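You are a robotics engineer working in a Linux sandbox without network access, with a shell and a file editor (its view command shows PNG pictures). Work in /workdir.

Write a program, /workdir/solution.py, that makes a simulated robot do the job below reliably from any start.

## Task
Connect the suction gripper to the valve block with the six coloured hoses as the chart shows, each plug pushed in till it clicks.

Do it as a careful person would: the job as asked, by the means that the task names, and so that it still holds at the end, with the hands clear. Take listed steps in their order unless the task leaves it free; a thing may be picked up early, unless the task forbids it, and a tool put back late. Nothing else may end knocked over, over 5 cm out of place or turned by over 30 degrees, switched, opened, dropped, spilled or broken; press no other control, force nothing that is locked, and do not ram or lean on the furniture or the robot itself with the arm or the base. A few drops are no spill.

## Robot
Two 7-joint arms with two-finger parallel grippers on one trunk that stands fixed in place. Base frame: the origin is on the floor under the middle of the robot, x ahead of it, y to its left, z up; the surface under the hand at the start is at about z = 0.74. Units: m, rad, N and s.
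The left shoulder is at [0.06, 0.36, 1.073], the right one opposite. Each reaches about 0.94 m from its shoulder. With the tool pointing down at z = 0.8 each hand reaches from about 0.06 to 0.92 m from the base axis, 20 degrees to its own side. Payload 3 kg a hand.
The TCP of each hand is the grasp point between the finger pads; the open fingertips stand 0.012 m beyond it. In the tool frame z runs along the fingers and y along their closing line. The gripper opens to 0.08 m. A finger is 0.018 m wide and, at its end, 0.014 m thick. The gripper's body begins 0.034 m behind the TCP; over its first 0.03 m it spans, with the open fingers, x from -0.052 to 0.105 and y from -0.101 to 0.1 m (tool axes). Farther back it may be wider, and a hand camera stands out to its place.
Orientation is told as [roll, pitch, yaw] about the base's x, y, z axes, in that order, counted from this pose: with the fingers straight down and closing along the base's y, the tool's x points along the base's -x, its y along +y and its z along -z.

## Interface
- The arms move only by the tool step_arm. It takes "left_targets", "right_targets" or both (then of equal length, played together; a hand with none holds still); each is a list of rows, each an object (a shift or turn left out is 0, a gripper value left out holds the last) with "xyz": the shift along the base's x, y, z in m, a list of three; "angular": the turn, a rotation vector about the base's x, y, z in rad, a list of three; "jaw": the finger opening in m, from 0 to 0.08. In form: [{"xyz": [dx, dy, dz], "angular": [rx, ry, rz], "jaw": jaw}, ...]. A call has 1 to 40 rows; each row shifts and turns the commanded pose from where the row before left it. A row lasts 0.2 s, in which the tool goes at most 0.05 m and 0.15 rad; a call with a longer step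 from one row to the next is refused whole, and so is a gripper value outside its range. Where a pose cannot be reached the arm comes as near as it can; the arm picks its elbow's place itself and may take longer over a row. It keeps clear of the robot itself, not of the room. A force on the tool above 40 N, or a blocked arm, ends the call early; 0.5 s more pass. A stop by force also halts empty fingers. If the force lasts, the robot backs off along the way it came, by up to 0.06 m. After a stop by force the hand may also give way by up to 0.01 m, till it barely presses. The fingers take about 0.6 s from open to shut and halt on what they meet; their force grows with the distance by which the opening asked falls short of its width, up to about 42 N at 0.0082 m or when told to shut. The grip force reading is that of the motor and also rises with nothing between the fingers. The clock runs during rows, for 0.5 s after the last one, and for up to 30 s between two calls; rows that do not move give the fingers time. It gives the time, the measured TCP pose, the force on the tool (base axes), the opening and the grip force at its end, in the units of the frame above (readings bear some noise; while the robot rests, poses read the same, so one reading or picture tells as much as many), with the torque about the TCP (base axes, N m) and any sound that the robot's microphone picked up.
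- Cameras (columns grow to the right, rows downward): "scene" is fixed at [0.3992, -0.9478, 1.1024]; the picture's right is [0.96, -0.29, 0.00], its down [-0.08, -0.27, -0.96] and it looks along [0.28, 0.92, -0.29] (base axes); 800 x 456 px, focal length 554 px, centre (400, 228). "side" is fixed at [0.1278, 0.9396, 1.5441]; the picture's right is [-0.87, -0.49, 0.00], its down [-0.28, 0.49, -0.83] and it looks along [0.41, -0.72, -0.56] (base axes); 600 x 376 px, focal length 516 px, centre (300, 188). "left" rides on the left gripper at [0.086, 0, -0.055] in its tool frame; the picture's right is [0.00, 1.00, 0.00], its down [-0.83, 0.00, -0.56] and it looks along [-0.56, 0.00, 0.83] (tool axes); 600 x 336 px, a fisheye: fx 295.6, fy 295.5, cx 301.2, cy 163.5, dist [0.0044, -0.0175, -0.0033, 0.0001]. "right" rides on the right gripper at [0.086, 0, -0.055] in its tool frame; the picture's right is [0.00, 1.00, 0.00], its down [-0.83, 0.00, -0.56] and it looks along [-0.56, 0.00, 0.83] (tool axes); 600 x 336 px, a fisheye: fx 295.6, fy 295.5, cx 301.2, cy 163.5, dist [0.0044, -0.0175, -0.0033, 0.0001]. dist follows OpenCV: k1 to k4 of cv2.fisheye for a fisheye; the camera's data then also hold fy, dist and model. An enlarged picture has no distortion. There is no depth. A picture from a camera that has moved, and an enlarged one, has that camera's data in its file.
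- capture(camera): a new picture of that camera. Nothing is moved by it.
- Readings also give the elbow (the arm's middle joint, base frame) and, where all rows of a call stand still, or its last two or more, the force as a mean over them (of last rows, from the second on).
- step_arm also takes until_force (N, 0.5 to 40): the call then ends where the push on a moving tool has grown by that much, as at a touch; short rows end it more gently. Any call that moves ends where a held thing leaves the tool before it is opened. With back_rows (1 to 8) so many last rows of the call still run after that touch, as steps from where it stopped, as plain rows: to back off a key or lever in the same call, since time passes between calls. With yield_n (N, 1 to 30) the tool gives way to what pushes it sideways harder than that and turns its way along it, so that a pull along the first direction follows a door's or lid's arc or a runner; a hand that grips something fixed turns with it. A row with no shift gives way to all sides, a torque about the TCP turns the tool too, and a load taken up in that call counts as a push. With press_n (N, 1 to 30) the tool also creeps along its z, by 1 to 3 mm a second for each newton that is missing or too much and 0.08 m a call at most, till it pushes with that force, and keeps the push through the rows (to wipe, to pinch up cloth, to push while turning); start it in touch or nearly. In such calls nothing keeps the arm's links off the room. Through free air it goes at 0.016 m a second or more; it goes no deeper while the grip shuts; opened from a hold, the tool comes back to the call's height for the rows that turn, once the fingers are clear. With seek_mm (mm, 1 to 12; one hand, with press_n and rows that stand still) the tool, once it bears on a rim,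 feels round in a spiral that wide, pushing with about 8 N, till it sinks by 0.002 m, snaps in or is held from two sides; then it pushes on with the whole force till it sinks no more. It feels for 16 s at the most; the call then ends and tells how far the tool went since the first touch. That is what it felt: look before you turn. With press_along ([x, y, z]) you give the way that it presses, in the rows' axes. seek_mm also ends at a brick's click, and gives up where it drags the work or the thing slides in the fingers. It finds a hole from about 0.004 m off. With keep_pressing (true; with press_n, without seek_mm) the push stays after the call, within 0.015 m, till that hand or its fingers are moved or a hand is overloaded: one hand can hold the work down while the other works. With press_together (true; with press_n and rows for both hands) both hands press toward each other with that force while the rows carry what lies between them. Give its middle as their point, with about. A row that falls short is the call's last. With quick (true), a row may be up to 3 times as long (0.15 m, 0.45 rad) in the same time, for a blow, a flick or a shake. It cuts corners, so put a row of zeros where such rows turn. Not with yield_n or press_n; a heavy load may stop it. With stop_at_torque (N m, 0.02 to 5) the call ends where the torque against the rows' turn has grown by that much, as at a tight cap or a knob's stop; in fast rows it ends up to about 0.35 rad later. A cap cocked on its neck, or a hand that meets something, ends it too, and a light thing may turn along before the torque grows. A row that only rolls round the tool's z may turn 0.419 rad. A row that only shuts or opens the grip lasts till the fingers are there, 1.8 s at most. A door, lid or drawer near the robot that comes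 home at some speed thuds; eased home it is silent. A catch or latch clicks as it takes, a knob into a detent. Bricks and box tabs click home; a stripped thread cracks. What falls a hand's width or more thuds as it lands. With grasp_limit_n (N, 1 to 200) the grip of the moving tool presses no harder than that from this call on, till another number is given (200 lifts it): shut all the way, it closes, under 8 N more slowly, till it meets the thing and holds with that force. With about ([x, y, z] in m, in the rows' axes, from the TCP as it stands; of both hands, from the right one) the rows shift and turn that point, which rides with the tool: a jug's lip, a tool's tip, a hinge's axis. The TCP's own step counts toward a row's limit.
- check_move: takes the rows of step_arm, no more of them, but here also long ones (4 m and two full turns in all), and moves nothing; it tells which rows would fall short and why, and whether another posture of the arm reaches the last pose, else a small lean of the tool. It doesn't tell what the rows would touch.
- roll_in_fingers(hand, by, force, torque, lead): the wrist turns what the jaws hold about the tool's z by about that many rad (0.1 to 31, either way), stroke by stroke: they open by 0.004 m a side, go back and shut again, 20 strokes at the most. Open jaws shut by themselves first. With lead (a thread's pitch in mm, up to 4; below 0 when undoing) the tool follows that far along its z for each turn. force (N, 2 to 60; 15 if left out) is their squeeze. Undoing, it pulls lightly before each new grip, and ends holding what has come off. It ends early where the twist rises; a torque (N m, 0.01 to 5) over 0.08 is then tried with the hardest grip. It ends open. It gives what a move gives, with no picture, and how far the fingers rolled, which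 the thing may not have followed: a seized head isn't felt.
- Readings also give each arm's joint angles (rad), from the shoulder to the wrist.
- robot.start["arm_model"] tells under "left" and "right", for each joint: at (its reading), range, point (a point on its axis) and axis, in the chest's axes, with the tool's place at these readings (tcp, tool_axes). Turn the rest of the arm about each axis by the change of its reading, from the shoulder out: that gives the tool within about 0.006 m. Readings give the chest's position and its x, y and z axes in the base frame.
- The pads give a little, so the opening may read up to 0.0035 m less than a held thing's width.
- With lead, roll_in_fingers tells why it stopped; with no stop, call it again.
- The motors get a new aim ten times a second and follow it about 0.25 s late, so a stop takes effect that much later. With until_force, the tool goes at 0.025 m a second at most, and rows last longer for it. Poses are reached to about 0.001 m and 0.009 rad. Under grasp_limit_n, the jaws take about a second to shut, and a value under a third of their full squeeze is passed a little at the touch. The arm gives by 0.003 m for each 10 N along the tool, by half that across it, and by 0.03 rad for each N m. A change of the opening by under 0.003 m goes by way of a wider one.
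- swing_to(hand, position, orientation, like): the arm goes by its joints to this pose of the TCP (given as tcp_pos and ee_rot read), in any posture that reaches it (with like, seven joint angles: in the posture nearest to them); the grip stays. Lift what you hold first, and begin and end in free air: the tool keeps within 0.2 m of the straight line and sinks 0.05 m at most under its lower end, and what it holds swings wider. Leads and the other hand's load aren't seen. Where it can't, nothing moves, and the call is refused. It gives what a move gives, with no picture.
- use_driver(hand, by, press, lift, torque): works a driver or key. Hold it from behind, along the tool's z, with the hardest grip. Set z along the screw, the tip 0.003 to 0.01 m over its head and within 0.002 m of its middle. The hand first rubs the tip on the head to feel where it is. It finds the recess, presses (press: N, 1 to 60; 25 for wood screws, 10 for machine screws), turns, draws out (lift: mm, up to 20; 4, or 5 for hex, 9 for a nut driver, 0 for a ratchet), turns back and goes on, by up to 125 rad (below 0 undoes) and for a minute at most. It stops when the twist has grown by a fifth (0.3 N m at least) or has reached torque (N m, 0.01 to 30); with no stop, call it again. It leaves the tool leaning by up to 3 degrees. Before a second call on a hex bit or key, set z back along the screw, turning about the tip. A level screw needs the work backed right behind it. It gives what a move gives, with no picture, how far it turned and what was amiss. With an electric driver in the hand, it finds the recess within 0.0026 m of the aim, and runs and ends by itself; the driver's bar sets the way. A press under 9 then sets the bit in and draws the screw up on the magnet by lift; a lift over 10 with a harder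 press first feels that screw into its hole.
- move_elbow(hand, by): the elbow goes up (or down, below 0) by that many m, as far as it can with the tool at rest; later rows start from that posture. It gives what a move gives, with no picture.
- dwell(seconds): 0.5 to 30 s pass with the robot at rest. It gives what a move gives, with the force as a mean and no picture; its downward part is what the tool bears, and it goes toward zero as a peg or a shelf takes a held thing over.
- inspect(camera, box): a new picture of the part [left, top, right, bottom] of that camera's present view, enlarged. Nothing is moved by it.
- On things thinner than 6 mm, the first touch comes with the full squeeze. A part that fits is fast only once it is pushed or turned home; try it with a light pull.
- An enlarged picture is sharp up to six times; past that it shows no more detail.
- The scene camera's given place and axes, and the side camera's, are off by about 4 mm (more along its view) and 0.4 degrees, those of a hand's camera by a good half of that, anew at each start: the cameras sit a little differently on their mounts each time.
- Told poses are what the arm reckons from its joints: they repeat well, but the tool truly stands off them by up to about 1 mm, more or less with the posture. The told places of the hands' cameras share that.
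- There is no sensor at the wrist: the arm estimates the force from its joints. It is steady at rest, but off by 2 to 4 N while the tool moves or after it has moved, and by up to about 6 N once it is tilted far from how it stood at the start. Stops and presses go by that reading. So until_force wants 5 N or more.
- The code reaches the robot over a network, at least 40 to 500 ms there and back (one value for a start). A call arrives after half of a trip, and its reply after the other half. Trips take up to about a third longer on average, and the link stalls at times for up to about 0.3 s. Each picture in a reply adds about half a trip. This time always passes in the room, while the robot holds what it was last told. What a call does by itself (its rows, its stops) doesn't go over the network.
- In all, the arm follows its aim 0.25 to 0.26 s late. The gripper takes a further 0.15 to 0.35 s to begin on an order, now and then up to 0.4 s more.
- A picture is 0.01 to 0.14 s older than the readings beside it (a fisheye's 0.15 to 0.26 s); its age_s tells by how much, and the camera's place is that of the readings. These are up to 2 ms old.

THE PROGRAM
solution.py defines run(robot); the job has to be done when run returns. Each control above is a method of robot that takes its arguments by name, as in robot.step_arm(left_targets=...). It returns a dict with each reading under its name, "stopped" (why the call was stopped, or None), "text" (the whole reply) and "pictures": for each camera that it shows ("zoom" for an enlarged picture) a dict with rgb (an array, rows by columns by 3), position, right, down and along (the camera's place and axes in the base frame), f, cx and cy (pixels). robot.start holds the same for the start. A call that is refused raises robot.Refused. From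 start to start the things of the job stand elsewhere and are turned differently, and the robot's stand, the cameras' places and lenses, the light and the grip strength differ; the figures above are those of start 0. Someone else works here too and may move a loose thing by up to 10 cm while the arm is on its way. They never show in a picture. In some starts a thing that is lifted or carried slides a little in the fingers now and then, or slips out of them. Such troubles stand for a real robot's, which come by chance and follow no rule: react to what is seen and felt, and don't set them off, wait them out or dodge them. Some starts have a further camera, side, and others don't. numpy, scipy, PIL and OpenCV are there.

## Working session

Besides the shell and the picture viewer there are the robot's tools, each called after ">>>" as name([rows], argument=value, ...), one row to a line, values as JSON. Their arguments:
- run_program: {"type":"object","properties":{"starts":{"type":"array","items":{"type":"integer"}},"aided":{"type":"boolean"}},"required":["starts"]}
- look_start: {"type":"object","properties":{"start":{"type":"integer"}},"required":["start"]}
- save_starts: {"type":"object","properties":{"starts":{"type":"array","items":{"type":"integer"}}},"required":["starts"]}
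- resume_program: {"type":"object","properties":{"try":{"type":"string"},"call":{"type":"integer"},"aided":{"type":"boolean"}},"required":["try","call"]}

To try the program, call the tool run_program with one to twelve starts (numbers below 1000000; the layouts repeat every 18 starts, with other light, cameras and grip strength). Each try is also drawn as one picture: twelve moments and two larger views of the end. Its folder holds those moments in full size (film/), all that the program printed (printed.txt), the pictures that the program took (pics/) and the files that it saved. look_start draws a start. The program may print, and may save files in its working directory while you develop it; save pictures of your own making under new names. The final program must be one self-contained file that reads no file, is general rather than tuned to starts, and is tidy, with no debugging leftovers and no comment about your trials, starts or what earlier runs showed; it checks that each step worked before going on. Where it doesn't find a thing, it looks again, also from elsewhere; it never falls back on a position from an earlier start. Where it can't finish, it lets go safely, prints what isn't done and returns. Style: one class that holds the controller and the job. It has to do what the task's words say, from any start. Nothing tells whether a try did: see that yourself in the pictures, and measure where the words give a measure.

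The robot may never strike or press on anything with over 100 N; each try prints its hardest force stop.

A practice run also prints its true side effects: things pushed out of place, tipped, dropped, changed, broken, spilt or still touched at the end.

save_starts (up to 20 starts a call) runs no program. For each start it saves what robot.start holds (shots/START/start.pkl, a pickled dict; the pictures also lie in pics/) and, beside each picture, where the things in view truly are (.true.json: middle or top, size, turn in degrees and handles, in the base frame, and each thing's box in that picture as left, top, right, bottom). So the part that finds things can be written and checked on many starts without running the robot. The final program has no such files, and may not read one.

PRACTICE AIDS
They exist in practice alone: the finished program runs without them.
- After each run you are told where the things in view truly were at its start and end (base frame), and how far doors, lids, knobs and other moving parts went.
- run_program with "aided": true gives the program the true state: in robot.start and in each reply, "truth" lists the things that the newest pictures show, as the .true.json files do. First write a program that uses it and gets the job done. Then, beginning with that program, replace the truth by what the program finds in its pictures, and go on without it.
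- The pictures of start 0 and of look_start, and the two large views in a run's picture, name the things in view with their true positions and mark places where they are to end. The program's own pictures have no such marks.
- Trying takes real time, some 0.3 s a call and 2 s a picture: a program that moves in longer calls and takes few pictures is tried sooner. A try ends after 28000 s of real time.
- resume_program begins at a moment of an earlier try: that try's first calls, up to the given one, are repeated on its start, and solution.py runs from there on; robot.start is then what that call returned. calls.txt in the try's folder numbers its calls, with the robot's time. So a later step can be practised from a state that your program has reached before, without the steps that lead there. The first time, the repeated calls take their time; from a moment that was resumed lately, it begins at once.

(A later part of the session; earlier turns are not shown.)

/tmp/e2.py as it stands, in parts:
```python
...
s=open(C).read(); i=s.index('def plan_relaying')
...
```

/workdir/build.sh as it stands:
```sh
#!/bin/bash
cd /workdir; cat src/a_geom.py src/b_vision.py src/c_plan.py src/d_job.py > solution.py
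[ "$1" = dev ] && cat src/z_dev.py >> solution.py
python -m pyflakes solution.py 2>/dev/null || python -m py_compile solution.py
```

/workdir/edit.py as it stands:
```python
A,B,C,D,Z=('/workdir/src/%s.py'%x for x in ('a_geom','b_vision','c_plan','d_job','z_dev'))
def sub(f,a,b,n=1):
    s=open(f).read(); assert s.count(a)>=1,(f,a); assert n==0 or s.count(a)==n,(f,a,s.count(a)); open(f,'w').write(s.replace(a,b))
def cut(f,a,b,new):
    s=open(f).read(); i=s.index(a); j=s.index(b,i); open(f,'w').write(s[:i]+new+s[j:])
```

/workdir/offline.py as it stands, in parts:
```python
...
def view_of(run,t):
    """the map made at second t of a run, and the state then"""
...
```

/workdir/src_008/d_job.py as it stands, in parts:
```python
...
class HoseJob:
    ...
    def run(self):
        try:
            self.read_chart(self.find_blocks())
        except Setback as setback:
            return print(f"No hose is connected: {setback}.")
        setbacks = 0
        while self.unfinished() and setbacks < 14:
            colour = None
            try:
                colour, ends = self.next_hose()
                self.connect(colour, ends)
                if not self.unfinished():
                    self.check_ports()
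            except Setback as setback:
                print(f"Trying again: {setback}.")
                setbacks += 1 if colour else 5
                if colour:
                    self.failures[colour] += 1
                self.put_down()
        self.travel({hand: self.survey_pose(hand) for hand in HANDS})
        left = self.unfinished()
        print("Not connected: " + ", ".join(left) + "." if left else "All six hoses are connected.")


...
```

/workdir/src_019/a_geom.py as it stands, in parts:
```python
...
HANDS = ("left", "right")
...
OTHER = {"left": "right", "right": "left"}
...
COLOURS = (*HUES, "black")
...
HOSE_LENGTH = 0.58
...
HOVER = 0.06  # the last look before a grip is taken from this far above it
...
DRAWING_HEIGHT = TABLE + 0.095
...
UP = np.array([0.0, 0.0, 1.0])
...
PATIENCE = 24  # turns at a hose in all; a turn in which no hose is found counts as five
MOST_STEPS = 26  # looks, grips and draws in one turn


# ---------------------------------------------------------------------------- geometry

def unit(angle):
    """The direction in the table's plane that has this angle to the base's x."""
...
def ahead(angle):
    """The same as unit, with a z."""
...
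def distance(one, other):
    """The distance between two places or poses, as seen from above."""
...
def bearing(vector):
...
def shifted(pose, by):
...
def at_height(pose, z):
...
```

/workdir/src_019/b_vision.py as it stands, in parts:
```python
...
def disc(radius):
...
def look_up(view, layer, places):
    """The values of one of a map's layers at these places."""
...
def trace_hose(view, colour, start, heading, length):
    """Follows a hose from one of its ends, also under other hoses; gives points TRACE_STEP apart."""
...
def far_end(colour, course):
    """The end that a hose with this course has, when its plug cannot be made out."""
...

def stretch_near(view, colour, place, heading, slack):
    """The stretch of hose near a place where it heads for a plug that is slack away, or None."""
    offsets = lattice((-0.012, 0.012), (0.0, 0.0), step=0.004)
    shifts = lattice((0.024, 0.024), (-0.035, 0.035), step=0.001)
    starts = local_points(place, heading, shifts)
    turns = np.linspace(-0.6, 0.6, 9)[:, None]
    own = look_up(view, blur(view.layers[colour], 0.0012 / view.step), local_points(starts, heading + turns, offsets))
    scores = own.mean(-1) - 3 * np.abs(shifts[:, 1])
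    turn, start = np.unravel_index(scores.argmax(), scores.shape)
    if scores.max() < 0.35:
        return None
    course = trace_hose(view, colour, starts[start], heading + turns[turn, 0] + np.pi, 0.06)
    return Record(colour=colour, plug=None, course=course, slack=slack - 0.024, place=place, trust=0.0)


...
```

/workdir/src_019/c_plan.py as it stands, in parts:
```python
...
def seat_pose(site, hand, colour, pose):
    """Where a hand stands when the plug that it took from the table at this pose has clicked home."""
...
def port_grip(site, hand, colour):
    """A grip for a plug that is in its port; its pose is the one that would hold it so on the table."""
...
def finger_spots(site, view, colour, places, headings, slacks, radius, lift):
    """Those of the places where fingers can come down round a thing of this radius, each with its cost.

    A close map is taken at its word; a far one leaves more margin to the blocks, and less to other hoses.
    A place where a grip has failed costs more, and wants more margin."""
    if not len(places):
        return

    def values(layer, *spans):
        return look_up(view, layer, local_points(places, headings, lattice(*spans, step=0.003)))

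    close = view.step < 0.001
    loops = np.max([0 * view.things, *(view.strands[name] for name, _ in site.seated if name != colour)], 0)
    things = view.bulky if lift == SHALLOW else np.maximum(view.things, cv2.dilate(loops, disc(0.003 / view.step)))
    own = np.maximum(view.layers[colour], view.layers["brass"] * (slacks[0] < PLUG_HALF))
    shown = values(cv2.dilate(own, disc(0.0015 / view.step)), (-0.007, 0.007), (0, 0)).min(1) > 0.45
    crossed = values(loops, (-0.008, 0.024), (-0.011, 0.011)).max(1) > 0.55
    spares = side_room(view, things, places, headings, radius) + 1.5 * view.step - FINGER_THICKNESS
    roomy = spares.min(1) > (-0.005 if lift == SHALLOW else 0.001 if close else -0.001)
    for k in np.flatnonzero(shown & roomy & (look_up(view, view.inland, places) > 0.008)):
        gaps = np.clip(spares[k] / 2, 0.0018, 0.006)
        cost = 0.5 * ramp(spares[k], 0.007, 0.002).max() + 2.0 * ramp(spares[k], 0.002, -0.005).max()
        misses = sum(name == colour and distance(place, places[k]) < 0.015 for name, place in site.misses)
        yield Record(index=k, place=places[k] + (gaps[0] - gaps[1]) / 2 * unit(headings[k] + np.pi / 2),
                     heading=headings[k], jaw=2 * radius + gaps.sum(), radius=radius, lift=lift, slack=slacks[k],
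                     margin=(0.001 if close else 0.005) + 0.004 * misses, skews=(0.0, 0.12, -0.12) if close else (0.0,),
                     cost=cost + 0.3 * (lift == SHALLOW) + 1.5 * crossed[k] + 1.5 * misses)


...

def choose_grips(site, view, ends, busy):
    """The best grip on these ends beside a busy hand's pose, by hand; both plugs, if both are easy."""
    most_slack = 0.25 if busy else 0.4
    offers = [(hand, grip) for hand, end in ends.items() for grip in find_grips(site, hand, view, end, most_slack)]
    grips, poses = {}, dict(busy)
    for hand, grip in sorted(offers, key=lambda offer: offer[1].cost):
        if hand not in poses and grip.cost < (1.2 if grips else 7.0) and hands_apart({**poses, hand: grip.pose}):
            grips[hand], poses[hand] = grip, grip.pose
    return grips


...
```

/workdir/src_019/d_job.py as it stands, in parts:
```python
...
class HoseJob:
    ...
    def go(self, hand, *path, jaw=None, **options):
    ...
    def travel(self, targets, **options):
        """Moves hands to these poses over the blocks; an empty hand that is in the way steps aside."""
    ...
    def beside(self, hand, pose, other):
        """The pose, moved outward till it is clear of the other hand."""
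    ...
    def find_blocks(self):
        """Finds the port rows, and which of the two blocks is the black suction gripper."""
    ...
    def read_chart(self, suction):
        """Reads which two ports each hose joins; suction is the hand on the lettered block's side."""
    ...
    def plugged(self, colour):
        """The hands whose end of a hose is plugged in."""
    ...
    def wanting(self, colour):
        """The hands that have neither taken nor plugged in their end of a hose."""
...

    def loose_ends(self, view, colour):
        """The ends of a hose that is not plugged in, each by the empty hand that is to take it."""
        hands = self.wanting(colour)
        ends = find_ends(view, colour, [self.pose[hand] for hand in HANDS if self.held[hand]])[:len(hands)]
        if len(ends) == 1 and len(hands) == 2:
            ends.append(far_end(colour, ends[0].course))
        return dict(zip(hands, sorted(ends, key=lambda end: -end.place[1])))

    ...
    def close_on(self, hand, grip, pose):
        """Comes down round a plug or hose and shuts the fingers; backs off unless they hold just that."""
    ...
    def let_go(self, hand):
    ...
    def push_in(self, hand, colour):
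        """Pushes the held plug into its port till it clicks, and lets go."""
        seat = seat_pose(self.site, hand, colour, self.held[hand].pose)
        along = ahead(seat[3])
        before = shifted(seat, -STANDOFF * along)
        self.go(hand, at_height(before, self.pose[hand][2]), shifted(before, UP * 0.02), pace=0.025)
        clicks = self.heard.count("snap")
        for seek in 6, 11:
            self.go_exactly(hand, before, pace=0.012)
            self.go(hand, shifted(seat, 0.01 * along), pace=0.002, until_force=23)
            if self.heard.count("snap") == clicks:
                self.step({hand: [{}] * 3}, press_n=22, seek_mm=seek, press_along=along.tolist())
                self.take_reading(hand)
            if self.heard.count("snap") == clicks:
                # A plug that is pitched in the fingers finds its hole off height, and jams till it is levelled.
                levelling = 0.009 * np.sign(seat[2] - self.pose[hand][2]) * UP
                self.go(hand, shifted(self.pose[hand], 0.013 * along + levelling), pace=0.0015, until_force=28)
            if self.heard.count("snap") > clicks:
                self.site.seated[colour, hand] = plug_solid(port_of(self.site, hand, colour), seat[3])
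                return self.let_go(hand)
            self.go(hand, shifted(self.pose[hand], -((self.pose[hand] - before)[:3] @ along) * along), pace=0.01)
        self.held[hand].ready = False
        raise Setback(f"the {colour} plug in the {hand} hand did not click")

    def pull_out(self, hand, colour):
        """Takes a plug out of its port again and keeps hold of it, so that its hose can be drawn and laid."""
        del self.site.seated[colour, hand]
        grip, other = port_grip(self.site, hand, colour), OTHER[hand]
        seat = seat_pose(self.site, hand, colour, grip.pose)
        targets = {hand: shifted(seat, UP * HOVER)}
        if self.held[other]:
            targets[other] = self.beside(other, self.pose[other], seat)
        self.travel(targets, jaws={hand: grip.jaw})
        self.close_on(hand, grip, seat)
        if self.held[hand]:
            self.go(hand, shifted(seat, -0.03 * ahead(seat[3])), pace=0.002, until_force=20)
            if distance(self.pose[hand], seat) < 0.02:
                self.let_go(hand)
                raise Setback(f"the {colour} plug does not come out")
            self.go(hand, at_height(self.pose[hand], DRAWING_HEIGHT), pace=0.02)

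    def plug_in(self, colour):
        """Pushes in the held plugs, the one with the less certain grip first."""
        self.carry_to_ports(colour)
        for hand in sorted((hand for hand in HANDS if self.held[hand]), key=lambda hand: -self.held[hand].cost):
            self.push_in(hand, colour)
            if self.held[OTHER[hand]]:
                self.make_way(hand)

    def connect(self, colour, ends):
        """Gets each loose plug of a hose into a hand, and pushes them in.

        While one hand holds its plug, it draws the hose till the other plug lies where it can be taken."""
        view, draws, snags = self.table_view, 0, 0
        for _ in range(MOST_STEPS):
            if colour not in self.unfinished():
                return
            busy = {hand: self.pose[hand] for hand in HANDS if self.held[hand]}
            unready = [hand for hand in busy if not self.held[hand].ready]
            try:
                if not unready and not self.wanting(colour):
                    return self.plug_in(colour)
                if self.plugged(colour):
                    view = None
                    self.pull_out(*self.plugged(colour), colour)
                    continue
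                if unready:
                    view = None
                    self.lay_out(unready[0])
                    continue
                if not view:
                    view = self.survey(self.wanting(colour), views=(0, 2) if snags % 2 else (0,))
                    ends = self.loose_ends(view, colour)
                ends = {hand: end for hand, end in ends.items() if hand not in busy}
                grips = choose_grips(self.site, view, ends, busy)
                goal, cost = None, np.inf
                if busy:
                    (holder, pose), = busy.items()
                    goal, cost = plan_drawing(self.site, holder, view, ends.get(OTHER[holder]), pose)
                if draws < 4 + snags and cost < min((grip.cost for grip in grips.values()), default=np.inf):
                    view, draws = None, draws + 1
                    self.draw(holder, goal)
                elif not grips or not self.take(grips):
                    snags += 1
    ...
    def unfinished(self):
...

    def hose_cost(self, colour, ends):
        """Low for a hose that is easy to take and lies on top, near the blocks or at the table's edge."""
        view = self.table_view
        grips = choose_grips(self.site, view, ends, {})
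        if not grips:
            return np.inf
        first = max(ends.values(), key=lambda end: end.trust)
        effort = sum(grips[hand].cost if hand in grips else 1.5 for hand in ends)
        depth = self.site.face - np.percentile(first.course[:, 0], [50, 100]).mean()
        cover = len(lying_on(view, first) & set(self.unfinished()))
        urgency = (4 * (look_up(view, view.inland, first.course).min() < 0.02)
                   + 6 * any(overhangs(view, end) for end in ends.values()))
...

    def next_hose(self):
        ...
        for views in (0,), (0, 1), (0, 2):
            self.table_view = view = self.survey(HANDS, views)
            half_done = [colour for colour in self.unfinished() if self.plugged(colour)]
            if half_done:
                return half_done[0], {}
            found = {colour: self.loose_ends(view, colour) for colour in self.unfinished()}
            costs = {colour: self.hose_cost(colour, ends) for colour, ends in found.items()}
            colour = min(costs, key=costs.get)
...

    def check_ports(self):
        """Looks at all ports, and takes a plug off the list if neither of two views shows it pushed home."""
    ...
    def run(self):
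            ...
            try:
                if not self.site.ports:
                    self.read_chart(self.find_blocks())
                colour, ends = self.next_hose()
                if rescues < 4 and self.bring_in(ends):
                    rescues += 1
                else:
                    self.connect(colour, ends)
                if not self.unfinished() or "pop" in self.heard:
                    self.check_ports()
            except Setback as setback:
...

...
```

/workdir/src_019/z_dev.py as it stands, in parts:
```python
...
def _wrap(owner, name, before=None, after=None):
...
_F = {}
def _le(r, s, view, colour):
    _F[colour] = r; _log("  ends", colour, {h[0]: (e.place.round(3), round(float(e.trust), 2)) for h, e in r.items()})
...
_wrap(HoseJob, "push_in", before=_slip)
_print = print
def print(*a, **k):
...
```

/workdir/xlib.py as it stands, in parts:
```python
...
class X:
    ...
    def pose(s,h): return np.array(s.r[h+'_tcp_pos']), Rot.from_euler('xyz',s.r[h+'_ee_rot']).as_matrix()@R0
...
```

View /workdir/v/a.png

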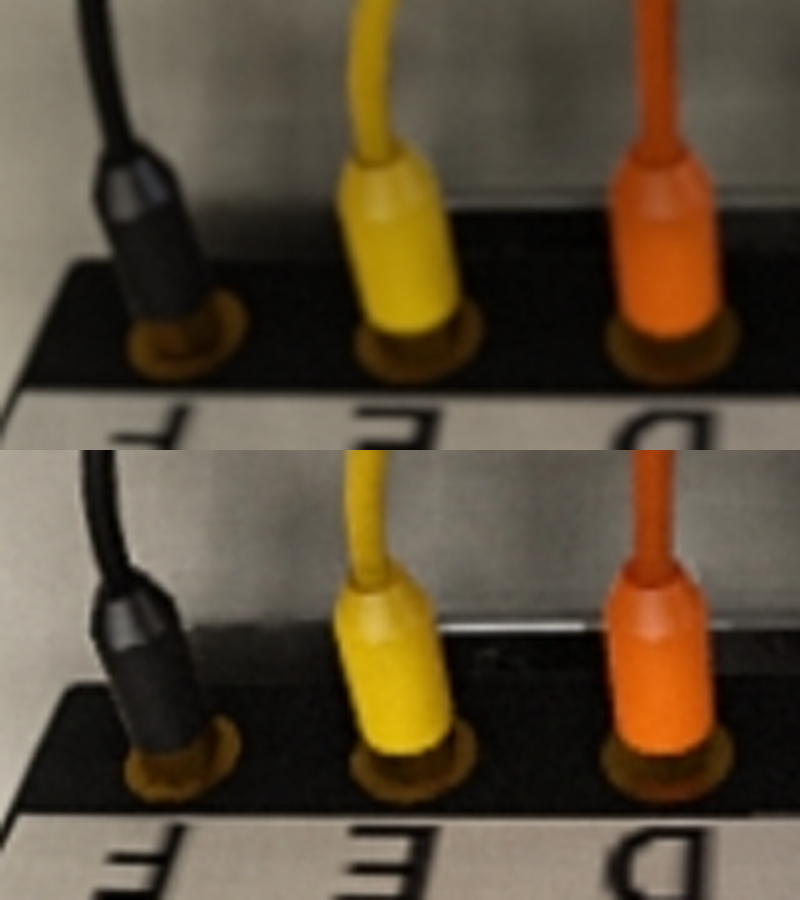

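```bash
cd /workdir && python - <<'E'
exec(open('edit.py').read())
sub(A,'''MOST_STEPS = 26  # looks, grips and draws in one turn
''','''MOST_STEPS = 26  # looks, grips and draws in one turn

# The costs of grips, by which the robot chooses among them; a plug that lies free costs 0.
CROSSED_COST = 4.0  # added where a connected hose would come between the fingers, and might be pulled out
HOPELESS_COST = 7.0
''')
sub(C,'''1.5 * crossed[k] + 1.5 * misses)''','''CROSSED_COST * crossed[k] + 1.5 * misses)''')
sub(C,'''def choose_grips(site, view, ends, busy):''','''def choose_grips(site, view, ends, busy, most_cost=HOPELESS_COST):''')
sub(C,'''(1.2 if grips else 7.0)''','''(1.2 if grips else most_cost)''')
sub(B,'''def stretch_near(view''','''def bare_ends(view, colour):
    """The two ends of the longest piece of a hose that a map shows, for when no plug of it can be made out."""
    shown = (view.strands[colour] > 0.6) & (view.inland > 0.015)
    pieces, count = ndimage.label(cv2.dilate(shown.astype(np.uint8), disc(0.006 / view.step)))
    if not count:
        return []
    places = view.origin + view.step * np.argwhere(shown & (pieces == np.bincount(pieces[shown]).argmax()))
    ends = []
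    for start in places[places[:, 1].argsort()[[0, -1]]]:
        inward = places[np.linalg.norm(places - start, axis=1) < 0.025].mean(0) - start
        ends.append(far_end(colour, trace_hose(view, colour, start, bearing(inward), HOSE_LENGTH)[::-1]))
    return ends


def stretch_near(view''')
sub(D,'''    def loose_ends(self, view, colour):
        """The ends of a hose that is not plugged in, each by the empty hand that is to take it."""
        hands = self.wanting(colour)
        ends = find_ends(view, colour, [self.pose[hand] for hand in HANDS if self.held[hand]])[:len(hands)]
''','''    def loose_ends(self, view, colour, bare=False):
        """The ends of a hose that are not plugged in, each by the empty hand that is to take it.

        With bare, they are given even where no plug can be made out."""
        hands = self.wanting(colour)
        ends = find_ends(view, colour, [self.pose[hand] for hand in HANDS if self.held[hand]])[:len(hands)]
        if bare and not ends:
            ends = bare_ends(view, colour)
''')
sub(D,'''            self.go(hand, shifted(seat, 0.01 * along), pace=0.002, until_force=23)''','''            self.go(hand, shifted(seat, 0.014 * along), pace=0.002, until_force=23)''')
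cut(D,'''    def pull_out(self, hand, colour):''','''    def plug_in(self''','''    def pull_out(self, hand, colour):
        """Takes a plug out of its port again, so that its hose can be drawn and laid; tells whether it holds it."""
        grip, other = port_grip(self.site, hand, colour), OTHER[hand]
        seat = seat_pose(self.site, hand, colour, grip.pose)
        targets = {hand: shifted(seat, UP * HOVER)}
        if self.held[other]:
            targets[other] = self.beside(other, self.pose[other], seat)
        self.travel(targets, jaws={hand: grip.jaw})
        self.close_on(hand, grip, seat)
        if not self.held[hand]:
            return False
        self.go(hand, shifted(seat, -0.03 * ahead(seat[3])), pace=0.002, until_force=20)
        if distance(self.pose[hand], seat) < 0.02:
            self.let_go(hand)
            return False
        del self.site.seated[colour, hand]
        self.go(hand, at_height(self.pose[hand], DRAWING_HEIGHT), pace=0.02)
        return True

''')
sub(D,'''        While one hand holds its plug, it draws the hose till the other plug lies where it can be taken."""''',
'''        While one hand holds its plug, it draws the hose till the other plug lies where it can be taken.
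        After every third snag it lifts the whole hose and lays it anew; no risky grip is tried before that."""''')
sub(D,'''                if self.plugged(colour):
                    view = None
                    self.pull_out(*self.plugged(colour), colour)
                    continue
''','''                if self.plugged(colour) and snags % 2 == 0:
                    view = None
                    snags += not self.pull_out(*self.plugged(colour), colour)
                    continue
''')
sub(D,'''                grips = choose_grips(self.site, view, ends, busy)
''','''                grips = choose_grips(self.site, view, ends, busy, CROSSED_COST if busy and snags < 3 else HOPELESS_COST)
''')
sub(D,'''    def hose_cost(self, colour, ends):''','''    def half_done(self):
        return [colour for colour in COLOURS if len(self.plugged(colour)) == 1]

    def hose_cost(self, colour, ends):''')
sub(D,'''            half_done = [colour for colour in self.unfinished() if self.plugged(colour)]
            if half_done:
                return half_done[0], {}
            found = {colour: self.loose_ends(view, colour) for colour in self.unfinished()}
''','''            if self.half_done():
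                return self.half_done()[0], {}
            found = {colour: self.loose_ends(view, colour, bare=2 in views) for colour in self.unfinished()}
''')
sub(D,'''                    self.read_chart(self.find_blocks())
''','''                    self.read_chart(self.find_blocks())
                if "pop" in self.heard or self.half_done():
                    self.check_ports()
''')
sub(D,'''                if not self.unfinished() or "pop" in self.heard:
''','''                if not self.unfinished():
''')
sub(Z,'''def _le(r, s, view, colour):''','''def _le(r, s, view, colour, **k):''')
sub(Z,'''_print = print''','''_fe = find_ends; _GRIPPED = set()
def find_ends(view, colour, taken=()):
    return [] if 600 <= _K < 700 and colour == COLOURS[_K % 5 + (_K % 5 == 4)] and colour not in _GRIPPED else _fe(view, colour, taken)
_wrap(HoseJob, "close_on", after=lambda r, s, h, g, p: s.held[h] and _GRIPPED.add(g.colour))
_print = print''')
E
awk 'length>120{print FILENAME": "FNR}' src/[a-d]*.py; ./build.sh dev
python - <<'E'
exec(open('/workdir/offline.py').read())
ims=[]
for run,t,c in ('runs/024_start310',660,'black'),('runs/024_start310',505,'red'),('runs/024_start302',18,'black'),('runs/024_start308',18,'orange'):
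    v,d=view_of(run,t); E=bare_ends(v,c)
    im=np.clip(v.image*200,0,255).astype(np.uint8); im[~v.seen]=60
    for e,col in zip(E,((255,255,255),(0,255,255))):
        q=((e.course-v.origin)/v.step)[:,::-1].astype(int)
        cv2.circle(im,tuple(map(int,q[0])),6,col,1)
        for x in q[::3]: cv2.circle(im,tuple(map(int,x)),1,col,-1)
    d.site.seated={k:x for k,x in d.site.seated.items()}
    print(c,[e.place.round(3) for e in E],{h:(g.pose.round(3),round(g.cost,2),round(g.slack,3)) for h,g in choose_grips(d.site,v,dict(zip(HANDS,E[::-1])),{}).items()})
    ims.append(im[::-1,::-1,::-1][100:330,150:850])
cv2.imwrite('/workdir/v/a.png',np.vstack([np.hstack(ims[:2]),np.hstack(ims[2:])]))
E
```

```text
black [array([ 0.647, -0.111]), array([0.782, 0.009])] {'left': (array([ 0.735, -0.01 ,  0.754,  0.285,  0.2  ,  0.   ]), np.float64(2.34), np.float64(0.072))}
red [array([ 0.566, -0.014]), array([0.597, 0.337])] {'left': (array([0.594, 0.302, 0.752, 1.511, 0.   , 0.   ]), np.float64(2.14), np.float64(0.06))}
black [array([ 0.75 , -0.304]), array([0.729, 0.32 ])] {'right': (array([ 0.74 , -0.111,  0.754, -1.494,  0.2  ,  0.   ]), np.float64(3.64), np.float64(0.216))}
orange [array([ 0.831, -0.117]), array([0.666, 0.104])] {}
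```

View /workdir/v/a.png

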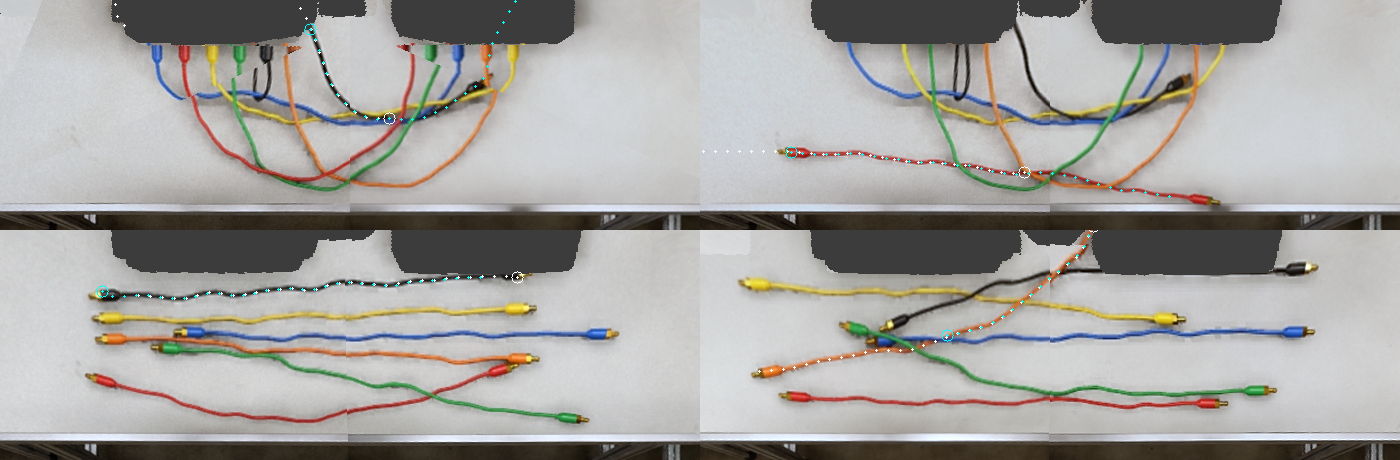

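```bash
cd /workdir && python - <<'E'
exec(open('edit.py').read())
cut(B,'def bare_ends(','def stretch_near(','''def bare_ends(view, colour):
    """Where a hose gives out, followed both ways from its longest piece; for when no plug can be made out."""
    shown = (view.strands[colour] > 0.6) & (view.inland > 0.015)
    pieces, count = ndimage.label(shown)
    if not count:
        return []
    places = view.origin + view.step * np.argwhere(pieces == np.bincount(pieces[shown]).argmax())
    ends = []
    for start in places[places[:, 1].argsort()[[0, -1]]]:
        inward = places[np.linalg.norm(places - start, axis=1) < 0.025].mean(0) - start
        course = trace_hose(view, colour, start, bearing(inward), HOSE_LENGTH)
        last = np.cumsum(look_up(view, view.layers[colour], course) - 0.3).argmax()
        ends.append(far_end(colour, course[:last + 2]))
    return ends


''')
E
./build.sh dev
python - <<'E'
exec(open('/workdir/offline.py').read())
ims=[]
for run,t,c in ('runs/024_start310',660,'black'),('runs/024_start310',505,'red'),('runs/024_start302',18,'black'),('runs/024_start308',18,'orange'):
    v,d=view_of(run,t); E=sorted(bare_ends(v,c),key=lambda e:-e.place[1])
    im=np.clip(v.image*200,0,255).astype(np.uint8); im[~v.seen]=60
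    for e,col in zip(E,((255,255,255),(0,255,255))):
        q=((e.course-v.origin)/v.step)[:,::-1].astype(int)
        cv2.circle(im,tuple(map(int,q[0])),6,col,1)
        for x in q[::3]: cv2.circle(im,tuple(map(int,x)),1,col,-1)
    print(c,[e.place.round(3) for e in E],{h:(g.pose.round(3),round(g.cost,2),round(g.slack,3)) for h,g in choose_grips(d.site,v,dict(zip(HANDS,E)),{}).items()})
    ims.append(im[::-1,::-1,::-1][100:330,150:850])
cv2.imwrite('/workdir/v/a.png',np.vstack([np.hstack(ims[:2]),np.hstack(ims[2:])]))
E
```

```text
black [array([0.786, 0.009]), array([ 0.703, -0.248])] {'left': (array([ 0.733, -0.01 ,  0.754,  0.289,  0.2  ,  0.   ]), np.float64(2.4), np.float64(0.078))}
red [array([0.598, 0.34 ]), array([ 0.531, -0.23 ])] {'right': (array([ 0.533, -0.212,  0.752, -1.721,  0.   ,  0.   ]), np.float64(1.97), np.float64(0.042))}
black [array([0.722, 0.303]), array([ 0.751, -0.247])] {'right': (array([ 0.739, -0.108,  0.754, -1.572,  0.2  ,  0.   ]), np.float64(3.15), np.float64(0.162))}
orange [array([0.614, 0.386]), array([ 0.833, -0.117])] {'left': (array([0.617, 0.338, 0.752, 1.81 , 0.   , 0.   ]), np.float64(2.24), np.float64(0.072))}
```

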